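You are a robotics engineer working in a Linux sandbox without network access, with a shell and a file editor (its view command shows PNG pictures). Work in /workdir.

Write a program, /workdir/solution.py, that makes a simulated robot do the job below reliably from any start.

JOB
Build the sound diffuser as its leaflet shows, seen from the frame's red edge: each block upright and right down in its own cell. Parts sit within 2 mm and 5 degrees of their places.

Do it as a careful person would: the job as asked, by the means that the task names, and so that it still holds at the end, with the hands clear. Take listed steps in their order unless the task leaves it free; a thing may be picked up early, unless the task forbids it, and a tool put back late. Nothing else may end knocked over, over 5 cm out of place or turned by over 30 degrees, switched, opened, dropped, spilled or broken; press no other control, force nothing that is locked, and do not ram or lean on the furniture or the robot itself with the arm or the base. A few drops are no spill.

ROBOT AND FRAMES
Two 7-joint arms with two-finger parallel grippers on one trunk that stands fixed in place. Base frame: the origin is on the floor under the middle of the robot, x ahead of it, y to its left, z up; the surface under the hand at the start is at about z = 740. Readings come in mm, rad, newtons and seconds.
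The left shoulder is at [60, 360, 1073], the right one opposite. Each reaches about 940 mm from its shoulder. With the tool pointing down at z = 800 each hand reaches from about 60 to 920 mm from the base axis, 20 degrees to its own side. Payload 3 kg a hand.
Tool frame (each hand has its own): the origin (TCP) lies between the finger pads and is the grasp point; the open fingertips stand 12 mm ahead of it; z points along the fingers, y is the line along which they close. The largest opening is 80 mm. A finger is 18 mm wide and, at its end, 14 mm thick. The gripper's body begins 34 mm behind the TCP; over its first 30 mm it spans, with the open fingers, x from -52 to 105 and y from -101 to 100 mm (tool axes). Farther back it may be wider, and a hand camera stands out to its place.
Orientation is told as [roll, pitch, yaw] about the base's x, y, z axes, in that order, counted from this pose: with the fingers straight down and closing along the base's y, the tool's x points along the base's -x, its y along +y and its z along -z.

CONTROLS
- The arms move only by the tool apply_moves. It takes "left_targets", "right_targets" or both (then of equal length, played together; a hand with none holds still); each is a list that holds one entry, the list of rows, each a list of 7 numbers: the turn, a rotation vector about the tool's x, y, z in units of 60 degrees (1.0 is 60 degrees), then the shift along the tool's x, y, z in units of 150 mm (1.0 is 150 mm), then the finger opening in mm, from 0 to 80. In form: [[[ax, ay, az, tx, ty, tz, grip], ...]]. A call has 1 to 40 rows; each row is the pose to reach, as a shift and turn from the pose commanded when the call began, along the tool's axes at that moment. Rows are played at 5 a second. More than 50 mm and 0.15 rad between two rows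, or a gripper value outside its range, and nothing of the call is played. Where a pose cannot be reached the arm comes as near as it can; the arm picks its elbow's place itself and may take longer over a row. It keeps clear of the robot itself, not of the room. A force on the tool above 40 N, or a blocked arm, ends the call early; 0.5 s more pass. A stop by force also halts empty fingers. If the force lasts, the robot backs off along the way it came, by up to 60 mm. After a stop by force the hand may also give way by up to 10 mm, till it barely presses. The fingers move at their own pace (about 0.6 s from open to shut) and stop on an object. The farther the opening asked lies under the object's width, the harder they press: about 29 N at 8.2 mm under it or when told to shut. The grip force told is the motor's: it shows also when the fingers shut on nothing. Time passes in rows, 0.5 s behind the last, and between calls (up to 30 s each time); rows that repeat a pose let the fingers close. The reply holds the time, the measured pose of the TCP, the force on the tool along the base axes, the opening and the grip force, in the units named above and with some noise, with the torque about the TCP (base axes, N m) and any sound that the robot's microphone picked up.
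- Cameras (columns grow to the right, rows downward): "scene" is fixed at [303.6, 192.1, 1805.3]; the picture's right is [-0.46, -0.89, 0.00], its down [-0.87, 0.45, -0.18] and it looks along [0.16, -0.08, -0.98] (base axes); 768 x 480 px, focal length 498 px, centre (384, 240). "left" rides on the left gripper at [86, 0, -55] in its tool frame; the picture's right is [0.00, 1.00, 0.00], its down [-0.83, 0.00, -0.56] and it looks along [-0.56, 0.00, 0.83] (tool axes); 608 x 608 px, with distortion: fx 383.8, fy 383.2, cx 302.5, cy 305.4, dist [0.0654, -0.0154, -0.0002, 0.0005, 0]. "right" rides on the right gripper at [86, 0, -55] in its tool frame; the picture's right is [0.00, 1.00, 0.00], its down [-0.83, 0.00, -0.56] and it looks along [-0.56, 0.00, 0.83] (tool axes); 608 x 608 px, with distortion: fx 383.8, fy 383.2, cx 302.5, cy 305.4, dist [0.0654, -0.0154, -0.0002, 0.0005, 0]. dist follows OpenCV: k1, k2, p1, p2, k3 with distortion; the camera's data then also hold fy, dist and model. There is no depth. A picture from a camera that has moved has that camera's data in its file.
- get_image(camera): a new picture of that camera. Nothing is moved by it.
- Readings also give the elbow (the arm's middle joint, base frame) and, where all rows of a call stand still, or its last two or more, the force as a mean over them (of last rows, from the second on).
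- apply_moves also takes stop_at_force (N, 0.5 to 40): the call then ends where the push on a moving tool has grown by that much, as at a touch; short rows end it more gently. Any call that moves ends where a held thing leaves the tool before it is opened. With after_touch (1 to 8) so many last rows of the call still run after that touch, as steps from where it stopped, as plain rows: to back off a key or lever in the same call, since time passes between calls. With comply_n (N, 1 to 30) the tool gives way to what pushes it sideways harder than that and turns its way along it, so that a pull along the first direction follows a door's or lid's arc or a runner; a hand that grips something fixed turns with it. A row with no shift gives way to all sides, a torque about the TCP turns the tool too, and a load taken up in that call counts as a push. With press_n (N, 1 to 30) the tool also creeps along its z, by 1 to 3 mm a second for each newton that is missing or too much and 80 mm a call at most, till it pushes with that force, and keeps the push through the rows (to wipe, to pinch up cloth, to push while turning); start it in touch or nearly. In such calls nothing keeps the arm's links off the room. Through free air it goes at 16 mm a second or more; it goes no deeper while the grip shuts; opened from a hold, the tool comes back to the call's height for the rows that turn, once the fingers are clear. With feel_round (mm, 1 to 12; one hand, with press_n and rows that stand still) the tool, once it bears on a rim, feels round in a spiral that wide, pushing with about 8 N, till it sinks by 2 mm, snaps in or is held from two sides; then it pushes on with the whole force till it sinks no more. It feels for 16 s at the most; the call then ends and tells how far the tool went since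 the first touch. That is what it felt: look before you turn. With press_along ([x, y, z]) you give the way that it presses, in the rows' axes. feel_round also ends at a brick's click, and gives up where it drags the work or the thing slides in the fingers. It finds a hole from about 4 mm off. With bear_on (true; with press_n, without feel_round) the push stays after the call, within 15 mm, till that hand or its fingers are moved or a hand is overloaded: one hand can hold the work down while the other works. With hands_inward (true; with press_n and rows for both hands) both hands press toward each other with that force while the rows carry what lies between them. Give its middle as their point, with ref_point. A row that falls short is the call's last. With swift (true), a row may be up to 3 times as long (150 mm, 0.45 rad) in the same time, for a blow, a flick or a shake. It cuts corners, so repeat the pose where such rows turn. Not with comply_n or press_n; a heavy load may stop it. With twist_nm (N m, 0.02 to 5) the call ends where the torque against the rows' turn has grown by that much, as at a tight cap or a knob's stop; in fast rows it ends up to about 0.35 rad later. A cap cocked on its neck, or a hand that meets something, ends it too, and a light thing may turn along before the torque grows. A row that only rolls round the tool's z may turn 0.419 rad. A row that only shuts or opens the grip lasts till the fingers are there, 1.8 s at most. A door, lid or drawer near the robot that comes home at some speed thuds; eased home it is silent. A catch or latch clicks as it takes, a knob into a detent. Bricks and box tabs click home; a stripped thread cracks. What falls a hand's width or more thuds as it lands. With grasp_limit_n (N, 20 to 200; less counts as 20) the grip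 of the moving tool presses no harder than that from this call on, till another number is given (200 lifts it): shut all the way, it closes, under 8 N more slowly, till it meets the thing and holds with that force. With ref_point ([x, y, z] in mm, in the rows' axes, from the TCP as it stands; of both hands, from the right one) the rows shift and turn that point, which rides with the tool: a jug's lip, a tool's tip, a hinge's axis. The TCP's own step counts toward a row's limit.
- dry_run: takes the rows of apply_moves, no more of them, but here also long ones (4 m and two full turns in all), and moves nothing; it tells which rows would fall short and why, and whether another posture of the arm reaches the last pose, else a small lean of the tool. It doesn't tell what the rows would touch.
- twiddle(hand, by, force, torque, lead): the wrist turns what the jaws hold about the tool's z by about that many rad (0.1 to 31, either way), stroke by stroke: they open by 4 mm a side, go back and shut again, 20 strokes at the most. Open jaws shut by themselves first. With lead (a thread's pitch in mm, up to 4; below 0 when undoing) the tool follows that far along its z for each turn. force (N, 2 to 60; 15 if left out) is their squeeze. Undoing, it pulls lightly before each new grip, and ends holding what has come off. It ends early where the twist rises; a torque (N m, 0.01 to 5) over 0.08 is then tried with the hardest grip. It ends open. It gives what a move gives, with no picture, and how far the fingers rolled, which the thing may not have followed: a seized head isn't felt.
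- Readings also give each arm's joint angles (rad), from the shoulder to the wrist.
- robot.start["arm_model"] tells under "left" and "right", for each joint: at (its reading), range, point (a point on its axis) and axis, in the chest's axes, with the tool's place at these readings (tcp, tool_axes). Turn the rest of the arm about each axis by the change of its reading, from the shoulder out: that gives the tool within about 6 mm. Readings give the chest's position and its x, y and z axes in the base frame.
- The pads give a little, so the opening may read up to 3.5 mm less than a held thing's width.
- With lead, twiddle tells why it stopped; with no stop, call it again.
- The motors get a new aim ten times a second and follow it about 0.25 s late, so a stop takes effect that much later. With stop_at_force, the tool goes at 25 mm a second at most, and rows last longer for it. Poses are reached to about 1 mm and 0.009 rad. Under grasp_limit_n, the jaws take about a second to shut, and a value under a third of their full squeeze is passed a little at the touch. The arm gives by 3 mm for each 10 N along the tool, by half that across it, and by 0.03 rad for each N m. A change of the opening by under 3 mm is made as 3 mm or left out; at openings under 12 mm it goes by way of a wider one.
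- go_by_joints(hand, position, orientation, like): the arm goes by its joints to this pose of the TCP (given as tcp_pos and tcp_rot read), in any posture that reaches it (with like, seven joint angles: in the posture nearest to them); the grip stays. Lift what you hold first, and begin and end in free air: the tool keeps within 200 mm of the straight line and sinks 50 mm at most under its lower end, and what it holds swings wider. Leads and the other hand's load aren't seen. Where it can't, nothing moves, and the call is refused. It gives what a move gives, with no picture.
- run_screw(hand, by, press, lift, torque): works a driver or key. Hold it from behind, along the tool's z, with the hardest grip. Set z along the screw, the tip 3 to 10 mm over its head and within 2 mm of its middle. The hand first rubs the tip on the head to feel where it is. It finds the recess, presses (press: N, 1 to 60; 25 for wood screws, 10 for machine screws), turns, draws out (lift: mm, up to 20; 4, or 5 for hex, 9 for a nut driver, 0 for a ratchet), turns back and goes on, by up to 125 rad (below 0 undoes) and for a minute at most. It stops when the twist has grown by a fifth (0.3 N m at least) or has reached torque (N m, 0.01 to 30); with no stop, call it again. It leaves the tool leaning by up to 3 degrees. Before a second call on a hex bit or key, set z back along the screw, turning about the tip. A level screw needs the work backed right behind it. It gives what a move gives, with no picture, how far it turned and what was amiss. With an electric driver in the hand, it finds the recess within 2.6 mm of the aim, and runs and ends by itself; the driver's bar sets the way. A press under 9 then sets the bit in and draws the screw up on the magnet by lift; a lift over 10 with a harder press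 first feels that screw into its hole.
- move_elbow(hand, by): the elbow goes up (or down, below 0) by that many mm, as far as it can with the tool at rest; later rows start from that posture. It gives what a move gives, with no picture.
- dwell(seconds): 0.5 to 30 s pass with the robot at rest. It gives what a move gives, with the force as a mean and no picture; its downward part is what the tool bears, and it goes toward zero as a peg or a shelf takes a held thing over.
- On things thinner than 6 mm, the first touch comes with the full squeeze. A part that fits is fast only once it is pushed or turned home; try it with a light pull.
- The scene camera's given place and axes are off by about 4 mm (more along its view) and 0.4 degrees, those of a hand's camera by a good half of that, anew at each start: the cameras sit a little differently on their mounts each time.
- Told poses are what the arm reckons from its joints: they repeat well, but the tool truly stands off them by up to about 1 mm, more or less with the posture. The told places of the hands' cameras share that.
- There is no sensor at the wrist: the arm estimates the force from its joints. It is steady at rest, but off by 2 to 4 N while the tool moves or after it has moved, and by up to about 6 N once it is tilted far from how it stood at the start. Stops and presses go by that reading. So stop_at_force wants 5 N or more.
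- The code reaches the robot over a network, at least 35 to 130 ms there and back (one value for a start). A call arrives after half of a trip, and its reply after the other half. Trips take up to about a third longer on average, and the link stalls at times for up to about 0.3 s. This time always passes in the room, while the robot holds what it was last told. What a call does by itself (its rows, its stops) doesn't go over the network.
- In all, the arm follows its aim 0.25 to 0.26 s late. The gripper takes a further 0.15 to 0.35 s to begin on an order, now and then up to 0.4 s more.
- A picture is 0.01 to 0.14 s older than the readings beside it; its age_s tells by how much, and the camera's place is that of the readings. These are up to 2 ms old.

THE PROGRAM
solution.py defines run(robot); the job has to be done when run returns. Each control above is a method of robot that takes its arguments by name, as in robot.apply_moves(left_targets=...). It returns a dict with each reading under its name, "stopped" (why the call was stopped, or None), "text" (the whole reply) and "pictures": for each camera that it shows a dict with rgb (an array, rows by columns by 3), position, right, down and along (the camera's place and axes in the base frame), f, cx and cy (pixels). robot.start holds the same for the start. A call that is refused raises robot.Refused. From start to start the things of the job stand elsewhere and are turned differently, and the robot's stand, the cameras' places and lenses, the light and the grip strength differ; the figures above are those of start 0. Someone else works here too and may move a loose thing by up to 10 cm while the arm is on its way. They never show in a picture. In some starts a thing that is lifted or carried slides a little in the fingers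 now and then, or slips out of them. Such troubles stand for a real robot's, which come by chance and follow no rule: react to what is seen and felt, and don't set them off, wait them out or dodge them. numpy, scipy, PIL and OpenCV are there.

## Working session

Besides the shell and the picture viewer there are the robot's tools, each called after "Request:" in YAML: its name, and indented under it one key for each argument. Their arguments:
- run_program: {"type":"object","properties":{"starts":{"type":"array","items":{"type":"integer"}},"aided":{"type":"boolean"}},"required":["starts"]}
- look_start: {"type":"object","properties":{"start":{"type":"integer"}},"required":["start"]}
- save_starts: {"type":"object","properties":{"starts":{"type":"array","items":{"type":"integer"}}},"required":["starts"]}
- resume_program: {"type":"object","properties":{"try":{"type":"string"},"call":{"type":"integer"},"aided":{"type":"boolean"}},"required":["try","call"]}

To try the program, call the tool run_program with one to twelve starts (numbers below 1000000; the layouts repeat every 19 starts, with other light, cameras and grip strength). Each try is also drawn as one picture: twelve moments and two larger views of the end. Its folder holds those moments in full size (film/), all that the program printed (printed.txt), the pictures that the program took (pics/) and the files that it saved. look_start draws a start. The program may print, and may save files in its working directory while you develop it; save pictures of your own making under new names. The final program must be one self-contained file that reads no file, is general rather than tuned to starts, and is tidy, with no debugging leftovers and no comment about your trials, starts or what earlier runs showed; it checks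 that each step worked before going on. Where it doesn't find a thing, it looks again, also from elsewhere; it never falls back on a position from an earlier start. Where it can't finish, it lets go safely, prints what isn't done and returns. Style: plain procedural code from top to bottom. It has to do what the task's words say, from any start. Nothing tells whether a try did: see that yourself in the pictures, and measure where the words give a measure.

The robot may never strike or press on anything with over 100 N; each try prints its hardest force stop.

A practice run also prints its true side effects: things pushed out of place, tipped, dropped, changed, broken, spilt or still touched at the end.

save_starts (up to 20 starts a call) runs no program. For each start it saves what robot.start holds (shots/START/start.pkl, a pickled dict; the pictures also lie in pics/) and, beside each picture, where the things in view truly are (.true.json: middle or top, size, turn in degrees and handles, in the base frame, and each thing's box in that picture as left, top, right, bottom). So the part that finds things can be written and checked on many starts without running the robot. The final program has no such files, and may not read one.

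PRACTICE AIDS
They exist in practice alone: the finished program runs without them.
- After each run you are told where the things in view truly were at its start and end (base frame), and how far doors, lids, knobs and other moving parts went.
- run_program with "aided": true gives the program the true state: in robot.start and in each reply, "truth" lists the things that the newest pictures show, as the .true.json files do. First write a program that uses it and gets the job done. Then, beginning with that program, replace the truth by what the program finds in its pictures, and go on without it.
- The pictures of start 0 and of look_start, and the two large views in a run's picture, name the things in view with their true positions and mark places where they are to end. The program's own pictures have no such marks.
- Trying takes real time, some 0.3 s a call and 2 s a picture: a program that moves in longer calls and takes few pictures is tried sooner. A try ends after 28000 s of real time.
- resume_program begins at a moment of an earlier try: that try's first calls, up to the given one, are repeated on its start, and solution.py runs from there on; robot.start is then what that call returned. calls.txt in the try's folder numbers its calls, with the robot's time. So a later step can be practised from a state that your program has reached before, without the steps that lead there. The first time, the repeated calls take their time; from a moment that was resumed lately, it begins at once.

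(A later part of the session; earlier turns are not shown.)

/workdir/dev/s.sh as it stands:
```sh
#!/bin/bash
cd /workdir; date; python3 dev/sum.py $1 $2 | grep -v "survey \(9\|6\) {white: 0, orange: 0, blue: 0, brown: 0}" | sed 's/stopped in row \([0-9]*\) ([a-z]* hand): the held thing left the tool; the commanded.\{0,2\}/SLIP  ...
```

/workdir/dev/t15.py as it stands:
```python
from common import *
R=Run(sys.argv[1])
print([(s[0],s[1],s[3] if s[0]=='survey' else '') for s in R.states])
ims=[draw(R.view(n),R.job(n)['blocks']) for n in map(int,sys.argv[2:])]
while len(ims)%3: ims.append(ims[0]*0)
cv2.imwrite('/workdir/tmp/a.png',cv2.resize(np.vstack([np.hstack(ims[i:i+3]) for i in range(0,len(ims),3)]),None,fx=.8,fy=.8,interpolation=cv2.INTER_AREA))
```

Request:
run_program:
  starts: [20,21,22,23,24,25,26,27]

```text
start 20: the program ran to its end; ended at 615 s after 395 calls; force stops 0; side effects: none; picture: runs/031_start20/film.png
truly, at the start (base frame, mm): white diffuser block middle [480.0, -100.0, 768.0], turned -59.0 degrees; white diffuser block middle [486.0, -295.0, 768.0], turned -87.0 degrees; white diffuser block middle [458.0, 135.0, 768.0], turned -146.0 degrees; white diffuser block middle [486.0, -378.0, 768.0], turned -90.0 degrees; orange diffuser block middle [486.0, 18.0, 782.0], turned -87.0 degrees; orange diffuser block middle [496.0, -464.0, 782.0], turned -74.0 degrees; orange diffuser block middle [581.0, 136.0, 782.0], turned 178.0 degrees; orange diffuser block middle [561.0, -378.0, 782.0], turned -87.0 degrees; orange diffuser block middle [561.0, 18.0, 782.0], turned -94.0 degrees; blue diffuser block middle [561.0, -452.0, 796.0], turned -90.0 degrees; blue diffuser block middle [636.0, 92.0, 796.0], turned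 -87.0 degrees; blue diffuser block middle [636.0, -378.0, 796.0], turned -94.0 degrees; blue diffuser block middle [636.0, 18.0, 796.0], turned -90.0 degrees; blue diffuser block middle [636.0, -452.0, 796.0], turned -87.0 degrees; brown diffuser block middle [711.0, 92.0, 810.0], turned -94.0 degrees; brown diffuser block middle [711.0, -378.0, 810.0], turned -90.0 degrees
truly, at the end (base frame, mm): white diffuser block middle [666.0, -159.0, 777.0], turned 0.0 degrees; white diffuser block middle [624.0, -201.0, 777.0], turned 0.0 degrees; white diffuser block middle [709.0, -116.0, 777.0], turned -180.0 degrees; white diffuser block middle [709.0, -285.0, 777.0], turned -180.0 degrees; orange diffuser block middle [709.0, -200.0, 791.0], turned -90.0 degrees; orange diffuser block middle [667.0, -286.0, 791.0], turned -180.0 degrees; orange diffuser block middle [667.0, -74.0, 791.0], turned -90.0 degrees; orange diffuser block middle [625.0, -242.0, 791.0], turned -90.0 degrees; orange diffuser block middle [624.0, -117.0, 791.0], turned -90.0 degrees; blue diffuser block middle [709.0, -243.0, 805.0], turned -90.0 degrees; blue diffuser block middle [708.0, -74.0, 805.0], turned -90.0 degrees; blue diffuser block middle [666.0, -201.0, 805.0], turned -90.0 degrees; blue diffuser block middle [625.0, -159.0, 805.0], turned -90.0 degrees; blue diffuser block middle [625.0, -286.0, 805.0], turned -90.0 degrees; brown diffuser block middle [624.0, -74.0, 819.0], turned -91.0 degrees; brown diffuser block middle [709.0, -159.0, 819.0], turned -90.0 degrees
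The diffuser is built.

start 21: the program ran to its end; ended at 641 s after 395 calls; force stops 0; side effects: none; picture: runs/031_start21/film.png
truly, at the start (base frame, mm): white diffuser block middle [325.0, 80.0, 768.0], turned 176.0 degrees; white diffuser block middle [346.0, -108.0, 768.0], turned -151.0 degrees; white diffuser block middle [290.0, 248.0, 768.0], turned 164.0 degrees; white diffuser block middle [347.0, -205.0, 768.0], turned 99.0 degrees; orange diffuser block middle [336.0, 168.0, 782.0], turned -87.0 degrees; orange diffuser block middle [336.0, -302.0, 782.0], turned -93.0 degrees; orange diffuser block middle [411.0, 242.0, 782.0], turned -90.0 degrees; orange diffuser block middle [411.0, -228.0, 782.0], turned -87.0 degrees; orange diffuser block middle [411.0, 168.0, 782.0], turned -94.0 degrees; blue diffuser block middle [411.0, -302.0, 796.0], turned -90.0 degrees; blue diffuser block middle [486.0, 242.0, 796.0], turned -87.0 degrees; blue diffuser block middle [486.0, -228.0, 796.0], turned -94.0 degrees; blue diffuser block middle [486.0, 168.0, 796.0], turned -90.0 degrees; blue diffuser block middle [486.0, -302.0, 796.0], turned -87.0 degrees; brown diffuser block middle [561.0, 242.0, 810.0], turned -94.0 degrees; brown diffuser block middle [561.0, -228.0, 810.0], turned -90.0 degrees
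truly, at the end (base frame, mm): white diffuser block middle [516.0, -8.0, 777.0], turned 90.0 degrees; white diffuser block middle [474.0, -50.0, 777.0], turned -180.0 degrees; white diffuser block middle [559.0, 33.0, 777.0], turned 180.0 degrees; white diffuser block middle [558.0, -136.0, 777.0], turned 90.0 degrees; orange diffuser block middle [559.0, -51.0, 791.0], turned -90.0 degrees; orange diffuser block middle [516.0, -136.0, 791.0], turned -180.0 degrees; orange diffuser block middle [516.0, 76.0, 791.0], turned 0.0 degrees; orange diffuser block middle [474.0, -93.0, 791.0], turned -90.0 degrees; orange diffuser block middle [474.0, 34.0, 791.0], turned -90.0 degrees; blue diffuser block middle [475.0, -136.0, 805.0], turned -90.0 degrees; blue diffuser block middle [558.0, 76.0, 805.0], turned -90.0 degrees; blue diffuser block middle [516.0, -51.0, 805.0], turned -90.0 degrees; blue diffuser block middle [474.0, -8.0, 805.0], turned -90.0 degrees; blue diffuser block middle [558.0, -93.0, 805.0], turned -90.0 degrees; brown diffuser block middle [475.0, 76.0, 819.0], turned -90.0 degrees; brown diffuser block middle [559.0, -9.0, 819.0], turned -90.0 degrees
The diffuser is built.

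start 22: the program ran to its end; ended at 688 s after 436 calls; force stops 0; side effects: none; picture: runs/031_start22/film.png
truly, at the start (base frame, mm): white diffuser block middle [436.0, 35.0, 768.0], turned -90.0 degrees; white diffuser block middle [436.0, -195.0, 768.0], turned -87.0 degrees; white diffuser block middle [417.0, 202.0, 768.0], turned -30.0 degrees; white diffuser block middle [436.0, -278.0, 768.0], turned -90.0 degrees; orange diffuser block middle [436.0, 118.0, 782.0], turned -87.0 degrees; orange diffuser block middle [436.0, -352.0, 782.0], turned -94.0 degrees; orange diffuser block middle [511.0, 192.0, 782.0], turned -90.0 degrees; orange diffuser block middle [500.0, -269.0, 782.0], turned -66.0 degrees; orange diffuser block middle [511.0, 118.0, 782.0], turned -94.0 degrees; blue diffuser block middle [511.0, -352.0, 796.0], turned -90.0 degrees; blue diffuser block middle [586.0, 192.0, 796.0], turned -87.0 degrees; blue diffuser block middle [586.0, -278.0, 796.0], turned -94.0 degrees; blue diffuser block middle [584.0, 98.0, 796.0], turned 79.0 degrees; blue diffuser block middle [586.0, -352.0, 796.0], turned -87.0 degrees; brown diffuser block middle [661.0, 192.0, 810.0], turned -94.0 degrees; brown diffuser block middle [661.0, -278.0, 810.0], turned -90.0 degrees
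truly, at the end (base frame, mm): white diffuser block middle [616.0, -58.0, 777.0], turned 180.0 degrees; white diffuser block middle [574.0, -101.0, 777.0], turned -90.0 degrees; white diffuser block middle [658.0, -16.0, 777.0], turned 90.0 degrees; white diffuser block middle [659.0, -185.0, 777.0], turned 0.0 degrees; orange diffuser block middle [575.0, -16.0, 791.0], turned -180.0 degrees; orange diffuser block middle [616.0, -185.0, 791.0], turned -90.0 degrees; orange diffuser block middle [616.0, 26.0, 791.0], turned 0.0 degrees; orange diffuser block middle [574.0, -143.0, 791.0], turned 0.0 degrees; blue diffuser block middle [659.0, -144.0, 805.0], turned -91.0 degrees; blue diffuser block middle [658.0, 25.0, 805.0], turned -90.0 degrees; blue diffuser block middle [617.0, -101.0, 805.0], turned -90.0 degrees; blue diffuser block middle [575.0, -59.0, 805.0], turned 90.0 degrees; blue diffuser block middle [574.0, -185.0, 805.0], turned -91.0 degrees; brown diffuser block middle [574.0, 26.0, 819.0], turned -90.0 degrees; brown diffuser block middle [658.0, -59.0, 819.0], turned -90.0 degrees; brown diffuser block middle [617.0, -17.0, 819.0], turned -90.0 degrees
The diffuser is built.

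start 23: the program ran to its end; ended at 883 s after 588 calls; force stops 0; side effects: none; picture: runs/031_start23/film.png
truly, at the start (base frame, mm): white diffuser block middle [367.0, -87.0, 768.0], turned -8.0 degrees; white diffuser block middle [359.0, -266.0, 768.0], turned -119.0 degrees; white diffuser block middle [362.0, 136.0, 768.0], turned -166.0 degrees; white diffuser block middle [386.0, -378.0, 768.0], turned -90.0 degrees; orange diffuser block middle [386.0, 18.0, 782.0], turned -87.0 degrees; orange diffuser block middle [386.0, -452.0, 782.0], turned -93.0 degrees; orange diffuser block middle [461.0, 92.0, 782.0], turned -90.0 degrees; orange diffuser block middle [461.0, -378.0, 782.0], turned -87.0 degrees; orange diffuser block middle [462.0, 1.0, 782.0], turned -121.0 degrees; blue diffuser block middle [461.0, -452.0, 796.0], turned -90.0 degrees; blue diffuser block middle [536.0, 92.0, 796.0], turned -87.0 degrees; blue diffuser block middle [536.0, -378.0, 796.0], turned -94.0 degrees; blue diffuser block middle [536.0, 18.0, 796.0], turned -90.0 degrees; blue diffuser block middle [536.0, -452.0, 796.0], turned -87.0 degrees; brown diffuser block middle [611.0, 92.0, 810.0], turned -94.0 degrees; brown diffuser block middle [611.0, -378.0, 810.0], turned -90.0 degrees
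truly, at the end (base frame, mm): white diffuser block middle [566.0, -159.0, 777.0], turned -90.0 degrees; white diffuser block middle [525.0, -201.0, 777.0], turned -90.0 degrees; white diffuser block middle [609.0, -116.0, 777.0], turned 90.0 degrees; white diffuser block middle [608.0, -285.0, 777.0], turned -90.0 degrees; orange diffuser block middle [524.0, -116.0, 791.0], turned -90.0 degrees; orange diffuser block middle [524.0, -243.0, 791.0], turned -90.0 degrees; orange diffuser block middle [566.0, -74.0, 791.0], turned 0.0 degrees; orange diffuser block middle [566.0, -285.0, 791.0], turned -179.0 degrees; orange diffuser block middle [609.0, -201.0, 791.0], turned 179.0 degrees; blue diffuser block middle [608.0, -243.0, 805.0], turned -90.0 degrees; blue diffuser block middle [608.0, -74.0, 805.0], turned -90.0 degrees; blue diffuser block middle [566.0, -200.0, 805.0], turned -89.0 degrees; blue diffuser block middle [524.0, -159.0, 805.0], turned -90.0 degrees; blue diffuser block middle [524.0, -285.0, 805.0], turned -90.0 degrees; brown diffuser block middle [523.0, -74.0, 819.0], turned -90.0 degrees; brown diffuser block middle [608.0, -158.0, 819.0], turned -90.0 degrees
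The diffuser is built.

start 24: the program ran to its end; ended at 844 s after 622 calls; force stops 0; side effects: none; picture: runs/031_start24/film.png
truly, at the start (base frame, mm): white diffuser block middle [392.0, -123.0, 768.0], turned -65.0 degrees; white diffuser block middle [410.0, -239.0, 768.0], turned -128.0 degrees; white diffuser block middle [386.0, 92.0, 768.0], turned -93.0 degrees; white diffuser block middle [393.0, -352.0, 768.0], turned 48.0 degrees; orange diffuser block middle [386.0, 18.0, 782.0], turned -87.0 degrees; orange diffuser block middle [386.0, -452.0, 782.0], turned -93.0 degrees; orange diffuser block middle [461.0, 92.0, 782.0], turned -90.0 degrees; orange diffuser block middle [459.0, -356.0, 782.0], turned 75.0 degrees; orange diffuser block middle [461.0, 18.0, 782.0], turned -94.0 degrees; blue diffuser block middle [461.0, -452.0, 796.0], turned -90.0 degrees; blue diffuser block middle [536.0, 92.0, 796.0], turned -87.0 degrees; blue diffuser block middle [536.0, -378.0, 796.0], turned -94.0 degrees; blue diffuser block middle [536.0, 18.0, 796.0], turned -90.0 degrees; blue diffuser block middle [536.0, -452.0, 796.0], turned -87.0 degrees; brown diffuser block middle [611.0, 92.0, 810.0], turned -94.0 degrees; brown diffuser block middle [611.0, -378.0, 810.0], turned -90.0 degrees
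truly, at the end (base frame, mm): white diffuser block middle [567.0, -159.0, 777.0], turned -90.0 degrees; white diffuser block middle [524.0, -201.0, 777.0], turned -90.0 degrees; white diffuser block middle [609.0, -117.0, 777.0], turned -90.0 degrees; white diffuser block middle [609.0, -286.0, 777.0], turned 0.0 degrees; orange diffuser block middle [609.0, -201.0, 791.0], turned -90.0 degrees; orange diffuser block middle [566.0, -286.0, 791.0], turned 180.0 degrees; orange diffuser block middle [567.0, -74.0, 791.0], turned -1.0 degrees; orange diffuser block middle [525.0, -243.0, 791.0], turned 90.0 degrees; orange diffuser block middle [525.0, -117.0, 791.0], turned -90.0 degrees; blue diffuser block middle [609.0, -244.0, 805.0], turned -90.0 degrees; blue diffuser block middle [609.0, -74.0, 805.0], turned -91.0 degrees; blue diffuser block middle [567.0, -201.0, 805.0], turned -90.0 degrees; blue diffuser block middle [525.0, -159.0, 805.0], turned -90.0 degrees; blue diffuser block middle [525.0, -286.0, 805.0], turned -90.0 degrees; brown diffuser block middle [525.0, -74.0, 819.0], turned -90.0 degrees; brown diffuser block middle [609.0, -159.0, 819.0], turned -90.0 degrees
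The diffuser is built.

start 25: the program ran to its end; ended at 698 s after 447 calls; force stops 0; side effects: none; picture: runs/031_start25/film.png
truly, at the start (base frame, mm): white diffuser block middle [330.0, -120.0, 768.0], turned -7.0 degrees; white diffuser block middle [317.0, -237.0, 768.0], turned -6.0 degrees; white diffuser block middle [336.0, 92.0, 768.0], turned -93.0 degrees; white diffuser block middle [368.0, -370.0, 768.0], turned 1.0 degrees; orange diffuser block middle [336.0, 18.0, 782.0], turned -87.0 degrees; orange diffuser block middle [336.0, -452.0, 782.0], turned -93.0 degrees; orange diffuser block middle [411.0, 92.0, 782.0], turned -90.0 degrees; orange diffuser block middle [427.0, -373.0, 782.0], turned -165.0 degrees; orange diffuser block middle [411.0, 18.0, 782.0], turned -94.0 degrees; blue diffuser block middle [411.0, -452.0, 796.0], turned -90.0 degrees; blue diffuser block middle [485.0, 118.0, 796.0], turned -70.0 degrees; blue diffuser block middle [486.0, -378.0, 796.0], turned -94.0 degrees; blue diffuser block middle [486.0, 18.0, 796.0], turned -90.0 degrees; blue diffuser block middle [486.0, -452.0, 796.0], turned -87.0 degrees; brown diffuser block middle [561.0, 92.0, 810.0], turned -94.0 degrees; brown diffuser block middle [561.0, -378.0, 810.0], turned -90.0 degrees
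truly, at the end (base frame, mm): white diffuser block middle [516.0, -159.0, 777.0], turned 0.0 degrees; white diffuser block middle [474.0, -201.0, 777.0], turned 0.0 degrees; white diffuser block middle [558.0, -117.0, 777.0], turned -90.0 degrees; white diffuser block middle [558.0, -286.0, 777.0], turned -90.0 degrees; orange diffuser block middle [474.0, -117.0, 791.0], turned -90.0 degrees; orange diffuser block middle [516.0, -286.0, 791.0], turned -180.0 degrees; orange diffuser block middle [516.0, -74.0, 791.0], turned 0.0 degrees; orange diffuser block middle [474.0, -244.0, 791.0], turned 179.0 degrees; orange diffuser block middle [559.0, -201.0, 791.0], turned -90.0 degrees; blue diffuser block middle [474.0, -159.0, 805.0], turned -90.0 degrees; blue diffuser block middle [559.0, -75.0, 805.0], turned -91.0 degrees; blue diffuser block middle [559.0, -243.0, 805.0], turned -90.0 degrees; blue diffuser block middle [517.0, -201.0, 805.0], turned -90.0 degrees; blue diffuser block middle [475.0, -286.0, 805.0], turned -90.0 degrees; brown diffuser block middle [474.0, -75.0, 819.0], turned -91.0 degrees; brown diffuser block middle [558.0, -159.0, 819.0], turned -90.0 degrees
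The diffuser is built.

start 26: the program ran to its end; ended at 690 s after 461 calls; force stops 0; side effects: none; picture: runs/031_start26/film.png
truly, at the start (base frame, mm): white diffuser block middle [386.0, -15.0, 768.0], turned -90.0 degrees; white diffuser block middle [386.0, -245.0, 768.0], turned -87.0 degrees; white diffuser block middle [365.0, 154.0, 768.0], turned -116.0 degrees; white diffuser block middle [386.0, -328.0, 768.0], turned -90.0 degrees; orange diffuser block middle [386.0, 68.0, 782.0], turned -87.0 degrees; orange diffuser block middle [355.0, -412.0, 782.0], turned -127.0 degrees; orange diffuser block middle [461.0, 142.0, 782.0], turned -90.0 degrees; orange diffuser block middle [450.0, -305.0, 782.0], turned -45.0 degrees; orange diffuser block middle [461.0, 68.0, 782.0], turned -94.0 degrees; blue diffuser block middle [461.0, -402.0, 796.0], turned -90.0 degrees; blue diffuser block middle [536.0, 142.0, 796.0], turned -87.0 degrees; blue diffuser block middle [536.0, -328.0, 796.0], turned -94.0 degrees; blue diffuser block middle [533.0, 51.0, 796.0], turned 83.0 degrees; blue diffuser block middle [536.0, -402.0, 796.0], turned -87.0 degrees; brown diffuser block middle [611.0, 142.0, 810.0], turned -94.0 degrees; brown diffuser block middle [611.0, -328.0, 810.0], turned -90.0 degrees
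truly, at the end (base frame, mm): white diffuser block middle [566.0, -109.0, 777.0], turned 180.0 degrees; white diffuser block middle [524.0, -151.0, 777.0], turned -90.0 degrees; white diffuser block middle [608.0, -66.0, 777.0], turned 0.0 degrees; white diffuser block middle [608.0, -236.0, 777.0], turned 180.0 degrees; orange diffuser block middle [525.0, -66.0, 791.0], turned -90.0 degrees; orange diffuser block middle [567.0, -236.0, 791.0], turned -180.0 degrees; orange diffuser block middle [566.0, -24.0, 791.0], turned 0.0 degrees; orange diffuser block middle [524.0, -193.0, 791.0], turned 0.0 degrees; orange diffuser block middle [609.0, -151.0, 791.0], turned -90.0 degrees; blue diffuser block middle [608.0, -193.0, 805.0], turned -90.0 degrees; blue diffuser block middle [609.0, -24.0, 805.0], turned -90.0 degrees; blue diffuser block middle [566.0, -151.0, 805.0], turned -90.0 degrees; blue diffuser block middle [524.0, -108.0, 805.0], turned 90.0 degrees; blue diffuser block middle [524.0, -236.0, 805.0], turned -90.0 degrees; brown diffuser block middle [524.0, -24.0, 819.0], turned -90.0 degrees; brown diffuser block middle [609.0, -109.0, 819.0], turned -90.0 degrees
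The diffuser is built.

start 27: the program ran to its end; ended at 824 s after 515 calls; force stops 0; side effects: none; picture: runs/031_start27/film.png
truly, at the start (base frame, mm): white diffuser block middle [445.0, -61.0, 768.0], turned -160.0 degrees; white diffuser block middle [428.0, -206.0, 768.0], turned -120.0 degrees; white diffuser block middle [409.0, 176.0, 768.0], turned 16.0 degrees; white diffuser block middle [442.0, -322.0, 768.0], turned 16.0 degrees; orange diffuser block middle [436.0, 68.0, 782.0], turned -87.0 degrees; orange diffuser block middle [436.0, -402.0, 782.0], turned -93.0 degrees; orange diffuser block middle [515.0, 165.0, 782.0], turned 99.0 degrees; orange diffuser block middle [511.0, -328.0, 782.0], turned -87.0 degrees; orange diffuser block middle [511.0, 68.0, 782.0], turned -94.0 degrees; blue diffuser block middle [511.0, -402.0, 796.0], turned -90.0 degrees; blue diffuser block middle [586.0, 142.0, 796.0], turned -87.0 degrees; blue diffuser block middle [586.0, -328.0, 796.0], turned -94.0 degrees; blue diffuser block middle [586.0, 68.0, 796.0], turned -90.0 degrees; blue diffuser block middle [586.0, -402.0, 796.0], turned -87.0 degrees; brown diffuser block middle [661.0, 142.0, 810.0], turned -94.0 degrees; brown diffuser block middle [655.0, -316.0, 810.0], turned -64.0 degrees
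truly, at the end (base frame, mm): white diffuser block middle [617.0, -109.0, 777.0], turned 90.0 degrees; white diffuser block middle [574.0, -151.0, 777.0], turned -90.0 degrees; white diffuser block middle [659.0, -67.0, 777.0], turned -90.0 degrees; white diffuser block middle [659.0, -236.0, 777.0], turned 0.0 degrees; orange diffuser block middle [575.0, -193.0, 791.0], turned -90.0 degrees; orange diffuser block middle [616.0, -236.0, 791.0], turned 180.0 degrees; orange diffuser block middle [616.0, -24.0, 791.0], turned -180.0 degrees; orange diffuser block middle [574.0, -67.0, 791.0], turned 0.0 degrees; orange diffuser block middle [658.0, -150.0, 791.0], turned -90.0 degrees; blue diffuser block middle [659.0, -193.0, 805.0], turned -90.0 degrees; blue diffuser block middle [658.0, -24.0, 805.0], turned -90.0 degrees; blue diffuser block middle [617.0, -151.0, 805.0], turned -90.0 degrees; blue diffuser block middle [574.0, -108.0, 805.0], turned -90.0 degrees; blue diffuser block middle [574.0, -236.0, 805.0], turned -90.0 degrees; brown diffuser block middle [574.0, -24.0, 819.0], turned -90.0 degrees; brown diffuser block middle [659.0, -109.0, 819.0], turned -90.0 degrees
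The diffuser is built.
```

```bash
cd /workdir && dev/s.sh 031 12; cat > dev/endpics.py <<'E'
import sys,glob,os,cv2,numpy as np
ims=[]
for d in sorted(glob.glob('/workdir/runs/'+sys.argv[1]+'*'),key=lambda d:int(d.split('start')[1])):
    F=[f for f in sorted(glob.glob(d+'/pics/*.png'),key=lambda f:int(os.path.basename(f).split('_')[0])) if 'scene' not in f]
    im=cv2.imread(F[int(sys.argv[2]) if len(sys.argv)>2 else -8])[40:400,20:588]
    im=(255*(im/255)**.7).astype(np.uint8); cv2.putText(im,d.split('_')[-1],(5,25),0,.9,(0,255,255),2); ims.append(cv2.resize(im,None,fx=.7,fy=.7,interpolation=cv2.INTER_AREA))
while len(ims)%4: ims.append(ims[0]*0)
cv2.imwrite('/workdir/tmp/a.png',np.vstack([np.hstack(ims[i:i+4]) for i in range(0,len(ims),4)]))
E
python3 dev/endpics.py 031; for d in runs/031*; do grep " seated " $d/log.txt | tail -18 | awk '{if($5<a||NR==1)a=$5; if($6<b||NR==1)b=$6} END{print NR,a,b}'; done
```

```text
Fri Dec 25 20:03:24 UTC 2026
31_start20 transfers 18 downs 20 rim 2 weak frame fits 0
 263.9 p56 hold 0.68 SLID 0.91 0 0 [-0.2 -0.1 1. ] [ 0. -0.4 0.1]
31_start21 transfers 18 downs 20 rim 2 weak frame fits 1
31_start22 transfers 20 downs 22 rim 2 weak frame fits 1
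 184.8 p39 T right brown [ 660.6 -279. 811.4] yaw 1 lean 0 g [ 0. 0. 49.] yaw 1 tilt 0 to (([421.2, 207. , 811.4]), 0) 0
 337.3 p67 hold 0.69 SLID 0.98 0 0 [-0.7 0.2 0.8] [0.2 0. 0.2]
 349.0 p69 T right brown [421.4 206. 811.4] yaw 89 lean 0 g [ 0. 0. 49.] yaw -1 tilt 0 to (([ 420.1, -303. , 811.4]), 0) 0
31_start23 transfers 21 downs 39 rim 21 weak frame fits 1
 148.5 p33 move ended right SLIP row 5 -244. 252.2 -32.8] 103.56
 207.2 p43 found white [357.8 151.7 770.4] yaw 0 lean 90 sh 0.84 True
 207.2 p43 T right white [357.8 151.7 770.4] yaw 0 lean 90 g [0. 7. 0.] yaw 90 tilt 90 to (([ 370.5, -163. , 769. ]), 90) 0
 218.5 p45 look white [358.4 149.7 771.2] yaw 0 lean 90 sh 0.59 [-0.3 -0.3 -0.2]
 237.6 p48 FALLBACK True [ 370.4 -133. 769. ] 90.0
 239.2 p49 hold 0.6 SLID 0.82 0 0 [-0.2 0. 0.2] [ 0. 1.9 -0. ]
 251.2 p51 FALLBACK True [ 400.4 -133. 769. ] 90.0
 264.7 p54 FALLBACK True [ 370.5 -193. 769. ] 90.0
 274.7 p57 hold 0.65 SLID 0.82 0 0 [ 0.6 -0. -0.5] [ 0. 2.1 -0. ]
 278.5 p57 FALLBACK False [358.4 149.7 771.2] 89.82
31_start24 transfers 22 downs 26 rim 7 weak frame fits 0
 206.5 p47 hold 0.55 SLID 0.81 0 0 [ 0.3 -0.1 0.3] [0.2 1.2 0.1]
 289.7 p62 move ended right SLIP row 6 -62.7 134.3 -7.4] 3.8
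 317.9 p71 found orange [399.8 22.8 769.2] yaw 0 lean 90 sh 0.98 True
 317.9 p71 T left orange [399.8 22.8 769.2] yaw 0 lean 90 g [-7. 0. 0.] yaw 0 tilt 60 to (([370.4, 47.1, 782.2]), 0) -90
 351.0 p73 move ended left stopped in row 25 (left hand): the arm was blocked; the commanded pose is n [ -6. 33.4 -16.4] 46.31
 351.0 p73 FALLBACK False [400.2 24. 769.2] 89.99
 354.6 p73 move ended left [-34.7 49.6 10.9] 108.12
 354.6 p73 FALLBACK False [400.2 24. 769.2] 89.99
 358.2 p73 move ended left [-34.7 49.6 10.9] 108.12
 358.2 p73 FALLBACK False [400.2 24. 769.2] 89.99
 361.8 p73 move ended left [-34.7 49.6 10.9] 108.12
31_start25 transfers 20 downs 20 rim 1 weak frame fits 0
 184.3 p37 T right blue [ 410.8 -451.9 796.6] yaw 89 lean 0 g [ 0. 0. 35.] yaw -1 tilt 0 to (([321.2, 107.4, 796.6]), 0) 0
 280.6 p54 look orange [336. 16.9 782.6] yaw 3 lean 0 sh 0.10 [ 0.1 -1.4 0. ]
31_start26 transfers 21 downs 20 rim 1 weak frame fits 1
 98.0 p25 hold 0.57 SLID 1.0 0 0 [ 0.1 -0.1 2.5] [ 0.1 1.1 -0.1]
 121.0 p30 move ended right SLIP row 4 -137. -94.1 -16.1] 3.21
 208.2 p50 T right white [ 385.8 -328.2 768.7] yaw 90 lean 0 g [ 0. 0. 16.] yaw 0 tilt 0 to (([ 370.9, -172.6, 768.7]), 0) 0
 516.5 p112 move ended right SLIP row 5  1.8 -218.8 -39.5] 0.57
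31_start27 transfers 23 downs 21 rim 1 weak frame fits 0
 170.0 p36 T right orange [ 512.1 -328.1 782.4] yaw 4 lean 0 g [ 0. 0. 30.] yaw 4 tilt 0 to (([420.9, 157.2, 782.4]), 0) 0
 516.2 p101 move ended right SLIP row 6  -29.8 -175.9 -52.1] 3.36
 542.7 p110 found blue [ 613.5 -349.4 801.1] yaw 3 lean 37 sh 0.95 True
 560.7 p110 T right blue [ 613.5 -349.4 801.1] yaw 3 lean 37 g [-19. 0. 42.] yaw -9 tilt 60 to (([420.9, 127.2, 796.4]), 0) 0
 722.8 p138 move ended left SLIP row 5  [ 45.7 134.6 -74.3] 3.28
18 0.58591694 0.78
18 0.62819743 0.72
18 0.64031506 0.81
18 0.5627405 0.62
18 0.65852696 0.76
18 0.6160979 0.76
18 0.6663743 0.77
18 0.6452967 0.79
```

View /workdir/tmp/a.png

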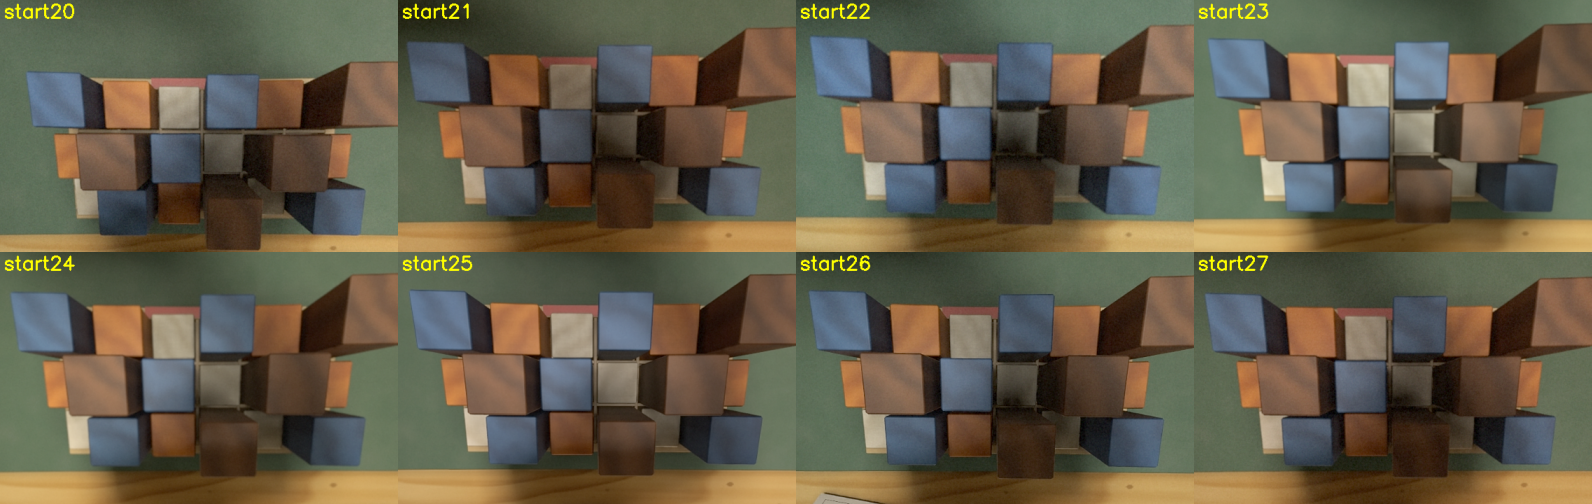

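```bash
cd /workdir && awk '$1>205 && $1<345' runs/031_start23/log.txt | cut -c1-150 | grep -v "force on the tool" | sed 's/  */ /g' | head -48; echo; awk '$1>315 && $1<440' runs/031_start24/log.txt | sed 's/  */ /g' | cut -c1-170 | grep -v "force on the tool" | head -30
```

```text
 207.2 p43 above white [357.8 151.7 770.4] yaw 0 lean 90 sh 0.98 [0.7 1.2 6.5]
 207.2 p43 found white [357.8 151.7 770.4] yaw 0 lean 90 sh 0.84 True
 207.2 p43 survey 9 {'white': 0, 'orange': 0, 'blue': 0, 'brown': 0}
 207.2 p43 TRANSFER right white [357.8 151.7 770.4] yaw 0 lean 90 sh 0.84 grasp [0. 7. 0.] yaw 90 tilt 90 to (array([ 370.5, -163. , 769. ]), 90) 0
 212.3 p44 look white [358.7 150. 771.4] yaw 0 lean 90 sh 0.94 [ 0.9 -1.6 1. ]
 218.5 p45 look white [358.4 149.7 771.2] yaw 0 lean 90 sh 0.59 [-0.3 -0.3 -0.2]
 220.4 p45 grip 37.6 28.0 [0.1 0.8 0.6]
 225.5 p46 hold 0.71 0.77 0 0 [ 0.4 -0. -0.1] [-0. 0.1 0. ]
 228.9 p47 hold 0.77 0.8 0 0 [ 0.3 -0. -0.1] [-0. 0.4 0. ]
 230.4 p47 down [-0.7 0.2 3.7] [-1.2, -0.5, 2.6]
 231.6 p47 down [-0.5 0.4 3.7] [-1.4, -0.3, 2.6]
 233.7 p48 hold 0.8 0.8 0 0 [ 0.1 -0. -0. ] [-0. 0.5 0. ]
 235.3 p48 down [ 0.4 -0.7 3.5] [-1.6, -0.2, 3.1]
 236.6 p48 down [ 0.3 -0.8 3.5] [-0.7, 1.0, 5.0]
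 237.6 p48 FALLBACK True [ 370.4 -133. 769. ] 90.0
 239.2 p49 hold 0.6 SLID 0.82 0 0 [-0.2 0. 0.2] [ 0. 1.9 -0. ]
 242.4 p50 hold 0.79 0.85 0 0 [ 0.2 0. -0.1] [-0. 0.3 0. ]
 244.0 p50 down [-0.3 0.4 2.8] [-2.2, 0.1, 2.4]
 245.2 p50 down [-0.6 0.5 2.8] [-2.2, -1.4, 3.5]
 247.3 p51 hold 0.8 0.8 0 0 [-0.1 -0. 0. ] [-0. -0.5 0. ]
 249.0 p51 down [0.4 0.1 2.8] [-1.0, -0.3, 3.8]
 250.2 p51 down [ 0.4 -0. 2.8] [-0.5, -0.7, 3.4]
 251.2 p51 dry run right [ 370.7 -193. 776.7] [ 370.7 -193. 776.7] right hand would fall short: row 2, 4 (row 2: the arm would meet the robot's b
 251.2 p51 FALLBACK True [ 400.4 -133. 769. ] 90.0
 252.9 p52 hold 0.73 0.69 0 0 [-0.2 -0. 0.1] [ 0. 0.2 -0. ]
 256.2 p53 hold 0.76 0.69 0 0 [ 0.1 -0. -0. ] [-0.1 -0.2 0. ]
 257.7 p53 down [ 0.1 -0.1 2.8] [-1.0, 0.1, 3.3]
 258.8 p53 down [-0.1 -0.1 2.7] [-2.2, -0.3, 3.7]
 260.9 p54 hold 0.76 0.74 0 0 [-0. -0. -0.] [-0. -0.2 0. ]
 262.5 p54 down [-0.2 -0.6 2.8] [-0.9, 0.4, 2.7]
 263.6 p54 down [-0.3 -0.6 2.8] [-1.4, -0.6, 2.1]
 264.7 p54 FALLBACK True [ 370.5 -193. 769. ] 90.0
 266.6 p55 hold 0.67 0.74 0 0 [-0.1 -0. 0. ] [-0. 0.1 0. ]
 269.9 p56 hold 0.74 0.73 0 0 [ 0.1 -0. -0. ] [-0. 0.2 0. ]
 271.4 p56 down [-0.1 0. 2.8] [0.1, -1.1, 2.4]
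 272.6 p56 down [-0.2 0.1 2.6] [-2.0, -1.4, 3.2]
 274.7 p57 hold 0.65 SLID 0.82 0 0 [ 0.6 -0. -0.5] [ 0. 2.1 -0. ]
 276.3 p57 down [-1. 0.7 3. ] [-1.7, -0.1, 3.9]
 277.4 p57 down [-1.2 0.8 3. ] [-1.8, -0.3, 4.0]
 278.5 p57 dry run right [ 401.1 -162.9 776.4] [ 401.1 -162.9 776.4] right hand would fall short: row 1 (row 1: the arm would meet the robot's body
 278.5 p57 dry run right [ 401.1 -192.9 776.4] [ 401.1 -192.9 776.4] right hand would fall short: row 1 (row 1: the arm would meet the robot's body
 278.5 p57 dry run right [ 370.4 -192.4 776.4] [ 370.4 -192.4 776.4] right hand would fall short: row 1 (row 1: the arm would meet the robot's body
 278.5 p57 dry run right [ 370.3 -162.4 776.4] [ 370.3 -162.4 776.4] right hand would fall short: row 1 (row 1: the arm would meet the robot's body
 278.5 p57 dry run right [ 370.3 -132.4 776.4] [ 370.3 -132.4 776.4] right hand would fall short: row 1 (row 1: the arm would meet the robot's body
 278.5 p57 dry run right [ 431. -132.8 776.4] [ 431. -132.8 776.4] right hand would fall short: row 1 (row 1: the arm would meet the robot's body
 278.5 p57 dry run right [ 431.1 -162.8 776.4] [ 431.1 -162.8 776.4] right hand would fall short: row 1 (row 1: the arm would meet the robot's body
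 278.5 p57 dry run right [ 370.4 -222.4 776.4] [ 370.4 -222.4 776.4] right hand would fall short: row 1 (row 1: the arm would meet the robot's body
 278.5 p57 dry run right [ 401.1 -222.9 776.4] [ 401.1 -222.9 776.4] right hand would fall short: row 1 (row 1: the arm would meet the robot's body

 317.9 p71 still 0.93 [ 0.2 -0. 0. ] 0.18
 317.9 p71 found orange [399.8 22.8 769.2] yaw 0 lean 90 sh 0.98 True
 317.9 p71 survey 9 {'white': 0, 'orange': 0, 'blue': 0, 'brown': 0}
 317.9 p71 TRANSFER left orange [399.8 22.8 769.2] yaw 0 lean 90 sh 0.98 grasp [-7. 0. 0.] yaw 0 tilt 60 to (array([370.4, 47.1, 782.2]), 0) -90
 332.8 p72 look orange [399.7 23.4 769.2] yaw 90 lean 90 sh 0.95 [-0.1 0.6 -0. ]
 340.9 p73 look orange [400.2 24. 769.2] yaw 90 lean 90 sh 0.75 [ 0.5 0.6 -0. ]
 342.5 p73 grip 37.6 35.3 [-1. 0.7 0.5]
 351.0 p73 move ended left stopped in row 25 (left hand): the arm was blocked; the commanded pose is n [ -6. 33.4 -16.4] 46.31
 351.0 p73 dry run left [370.3 100.2 783.3] [370.3 100.2 783.3] left hand would fall short: row 1, 2, 3, 4 (row 1: joint 6, 7 at its end (1 is at the shoulder); short by 
 351.0 p73 dry run left [370.4 70.2 783.3] [370.4 70.2 783.3] left hand would fall short: row 1, 2, 3, 4 (row 1: joint 6, 7 at its end (1 is at the shoulder); short by 11
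 351.0 p73 dry run left [370.4 10.2 783.3] [370.4 10.2 783.3] left hand would fall short: row 1, 2, 3, 4 (row 1: joint 6, 7 at its end (1 is at the shoulder); short by 11
 351.0 p73 dry run left [370.5 -19.8 783.3] [370.5 -19.8 783.3] left hand would fall short: row 1, 2, 3, 4 (row 1: joint 6, 7 at its end (1 is at the shoulder); short by 
 351.0 p73 dry run left [370.4 40.2 783.3] [370.4 40.2 783.3] left hand would fall short: row 1, 2, 3, 4 (row 1: joint 6, 7 at its end (1 is at the shoulder); short by 11
 351.0 p73 dry run left [369.3 47.1 776.1] [369.3 47.1 776.1] left hand would fall short: row 1, 2, 3, 4 (row 1: joint 6, 7 at its end (1 is at the shoulder); short by 11
 351.0 p73 dry run left [369.3 17.1 776.1] [369.3 17.1 776.1] left hand would fall short: row 1, 2, 3, 4 (row 1: joint 6, 7 at its end (1 is at the shoulder); short by 11
 351.0 p73 dry run left [369.4 -12.9 776.1] [369.4 -12.9 776.1] left hand would fall short: row 1, 2, 3, 4 (row 1: joint 6, 7 at its end (1 is at the shoulder); short by 
 351.0 p73 dry run left [369.4 -42.9 776.1] [369.4 -42.9 776.1] left hand would fall short: row 1, 2, 3, 4 (row 1: joint 6, 7 at its end (1 is at the shoulder); short by 
 351.0 p73 dry run left [ 369.5 -132.9 776.1] [ 369.5 -132.9 776.1] left hand would fall short: row 1, 2, 3, 4 (row 1: joint 6, 7 at its end (1 is at the shoulder); short
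 351.0 p73 dry run left [ 369.5 -102.9 776.1] [ 369.5 -102.9 776.1] left hand would fall short: row 1, 2, 3, 4 (row 1: joint 6, 7 at its end (1 is at the shoulder); short
 351.0 p73 dry run left [ 369.6 -192.9 776.1] [ 369.6 -192.9 776.1] left hand would fall short: row 1, 2, 3, 4 (row 1: joint 6, 7 at its end (1 is at the shoulder); short
 351.0 p73 dry run left [ 369.5 -162.9 776.1] [ 369.5 -162.9 776.1] left hand would fall short: row 1, 2, 3, 4 (row 1: joint 6, 7 at its end (1 is at the shoulder); short
 351.0 p73 dry run left [369.4 -72.9 776.1] [369.4 -72.9 776.1] left hand would fall short: row 1, 2, 3, 4 (row 1: joint 6, 7 at its end (1 is at the shoulder); short by 
 351.0 p73 dry run left [ 369.6 -222.9 776.1] [ 369.6 -222.9 776.1] left hand would fall short: row 1, 2, 3, 4 (row 1: joint 6, 7 at its end (1 is at the shoulder); short
 351.0 p73 dry run left [399.3 47.2 776.1] [399.3 47.2 776.1] left hand would fall short: row 1, 2, 3, 4 (row 1: joint 6, 7 at its end (1 is at the shoulder); short by 11
 351.0 p73 dry run left [399.4 -12.8 776.1] [399.4 -12.8 776.1] left hand would fall short: row 1, 2, 3, 4 (row 1: joint 6, 7 at its end (1 is at the shoulder); short by 
 351.0 p73 dry run left [399.3 17.2 776.1] [399.3 17.2 776.1] left hand would fall short: row 1, 2, 3, 4 (row 1: joint 6, 7 at its end (1 is at the shoulder); short by 11
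 351.0 p73 dry run left [399.4 -42.8 776.1] [399.4 -42.8 776.1] left hand would fall short: row 1, 2, 3, 4 (row 1: joint 6, 7 at its end (1 is at the shoulder); short by 
 351.0 p73 dry run left [ 399.5 -132.8 776.1] [ 399.5 -132.8 776.1] left hand would fall short: row 1, 2, 3, 4 (row 1: joint 6, 7 at its end (1 is at the shoulder); short
 351.0 p73 dry run left [ 399.5 -102.8 776.1] [ 399.5 -102.8 776.1] left hand would fall short: row 1, 2, 3, 4 (row 1: joint 6, 7 at its end (1 is at the shoulder); short
 351.0 p73 FALLBACK False [400.2 24. 769.2] 89.99
```

```bash
cd /workdir && awk '$1>278 && $1<385' runs/031_start23/log.txt | grep -v "force on the tool\|dry run\|line up\|  hold" | sed 's/  */ /g'| cut -c1-150  | head -30; echo; awk '$1>351 && $1<480' runs/031_start24/log.txt | sed 's/  */ /g' | cut -c1-150 | grep -v "force on the tool\|dry run\|line up\| hold" | head -36; grep "dry run" runs/031_start24/log.txt | awk '$1<333' | cut -c1-260 | head -3;  grep -c "dry run" runs/031_start24/log.txt; cd dev; OMP_NUM_THREADS=1 python3 t15.py 031_start23 43 45 47 >/dev/null
```

```text
 278.5 p57 FALLBACK False [358.4 149.7 771.2] 89.82
 293.0 p57 elbow right [108.0, -487.0, 1370.0] [67.9, -413.0, 1395.2] None [-0.2 -0.3 0.3]
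 309.2 p63 elbow right [-135.9, -465.0, 1312.1] [-75.1, -335.1, 1368.8] None [0.1 0.5 0.5]
 313.6 p63 settling left [-1.3 -0.9 -4.4]
 318.7 p65 settling left [-0.6 -0.7 -2.9]
 320.1 p66 still 0.95 [-0.2 0. 0. ] 0.01
 327.5 p66 settling left [-2.8 0.2 -3.7]
 328.9 p66 move ended left [-2.7 0.2 -3.5] 0.34
 330.3 p66 elbow left [306.0, 217.0, 1233.2] [264.2, 182.9, 1256.1] None [ 0.9 -0.3 -0.1]
 330.3 p67 above white [ 374. -193.5 768. ] yaw 90 lean 0 sh 1.00 [-0. -0.6 -0. ]
 330.3 p67 found white [ 374. -193.5 768. ] yaw 90 lean 0 sh 0.78 False
 330.3 p67 survey 9 {'white': 0, 'orange': 0, 'blue': 0, 'brown': 0}
 330.3 p67 TRANSFER left white [ 374. -193.5 768. ] yaw 90 lean 0 sh 0.78 grasp [ 0. 0. 11.] yaw 0 tilt 0 to (2, 4) 0
 332.9 p68 look white [ 373.7 -193.5 768. ] yaw 89 lean 0 sh 0.94 [-0.3 -0. 0. ]
 339.0 p69 look white [ 373.6 -193.6 768. ] yaw 90 lean 0 sh 0.92 [-0. -0.1 -0. ]
 341.1 p69 grip 37.6 27.9 [-0.5 0. -0.4]
 350.6 p71 frame 0.83 [0.3 0. 0.1] (0, 0)
 353.4 p71 down [ 0.1 -0.4 12.4] [-0.5, 1.4, 2.7]
 355.6 p72 frame 0.85 [0.1 0.2 0.2] (0, 0)
 361.5 p72 down [ 0.2 0.5 -0.1] [1.4, 0.5, 0.5]
 364.2 p73 look white [ 608.2 -116.4 777. ] yaw 89 lean 0 sh 0.83 [ 0.6 -0. 0. ]
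 370.4 p73 elbow left [-90.9, 367.1, 1362.2] [-80.1, 349.0, 1367.9] None [3. 0.4 0.6]
 370.4 p73 TRANSFER right white [ 385.1 -378.1 768. ] yaw 89 lean 0 sh 0.83 grasp [ 0. 0. 16.] yaw -1 tilt 0 to (2, 0) -90
 373.0 p74 look white [ 385. -377.5 768. ] yaw 90 lean 0 sh 0.96 [-0.2 0.5 0. ]
 378.8 p75 look white [ 380.2 -376.8 768. ] yaw 90 lean 0 sh -0.52 [-4.8 0.7 -0. ]

 353.2 p73 settling left [-34.7 49.6 10.9]
 354.6 p73 move ended left [-34.7 49.6 10.9] 108.12
 354.6 p73 FALLBACK False [400.2 24. 769.2] 89.99
 356.8 p73 settling left [-34.7 49.6 10.9]
 358.2 p73 move ended left [-34.7 49.6 10.9] 108.12
 358.2 p73 FALLBACK False [400.2 24. 769.2] 89.99
 360.5 p73 settling left [-34.7 49.6 10.9]
 361.8 p73 move ended left [-34.7 49.6 10.9] 108.12
 361.8 p73 FALLBACK False [400.2 24. 769.2] 89.99
 367.5 p73 settling left [ 36.7 -10.6 -99. ]
 368.9 p73 move ended left [ 36.7 -10.5 -99.1] 0.48
 369.7 p73 elbow left [20.0, 77.0, 1231.9] [20.0, 77.0, 1231.9] None [0. 0. 0.]
 371.0 p73 settling left [-17.7 10.1 -83.2]
 372.4 p73 move ended left [-17.7 10.1 -83.2] 153.87
 373.1 p73 settling left [ 54.2 -16. -139.6]
 374.5 p73 move ended left [ 54.3 -16. -139.7] 0.0
 379.5 p73 UNWOUND left [ 330.6 580.2 1089.1] None
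 384.1 p73 elbow left [30.1, 264.0, 1383.9] [44.0, 278.9, 1389.0] None [-1.7 -0.1 0.9]
 393.4 p76 elbow left [265.0, 298.9, 1320.1] [239.0, 278.1, 1332.9] None [-1.7 -0.2 0.7]
 406.6 p82 still 0.9 [ 0.3 0.3 -0. ] 0.13
 406.6 p82 found orange [394. 100. 769.2] yaw 68 lean 90 sh 0.83 True
 406.6 p82 survey 9 {'white': 0, 'orange': 0, 'blue': 0, 'brown': 0}
 432.4 p82 TRANSFER left orange [394. 100. 769.2] yaw 68 lean 90 sh 0.83 grasp [-14. 0. 0.] yaw -112 tilt 30 to (array([370.4, 47.1, 782.2]), 0) 0
 437.0 p83 look orange [394.7 100.6 769.2] yaw 68 lean 90 sh 0.82 [0.7 0.6 0. ]
 443.4 p84 look orange [394.4 100. 769.2] yaw 68 lean 90 sh 0.83 [-0.3 -0.6 -0. ]
 445.2 p84 grip 37.6 34.9 [-0.2 0.8 0.3]
 459.4 p86 down [ 2.8 -1.1 -1.2] [0.9, -2.4, -0.5]
 463.8 p86 elbow left [-75.0, 238.9, 1344.2] [20.0, 302.1, 1391.8] None [-0.2 1.3 -0.7]
 463.8 p87 look orange [365.1 45.6 782.2] yaw 0 lean 0 sh 0.76 [-5.3 -1.5 -0. ]
 463.8 p87 TRANSFER left orange [365.1 45.6 782.2] yaw 0 lean 0 sh 0.76 grasp [ 0. -0. -21.] yaw 0 tilt 0 to (0, 4) 0
 466.2 p88 look orange [365.5 45.2 782.2] yaw 90 lean 0 sh 1.00 [ 0.4 -0.4 0. ]
 471.1 p89 look orange [365.6 45.1 782.2] yaw 90 lean 0 sh 0.83 [ 0. -0.1 -0. ]
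 472.9 p89 grip 37.6 35.4 [-0.2 0.1 0.2]
84
```

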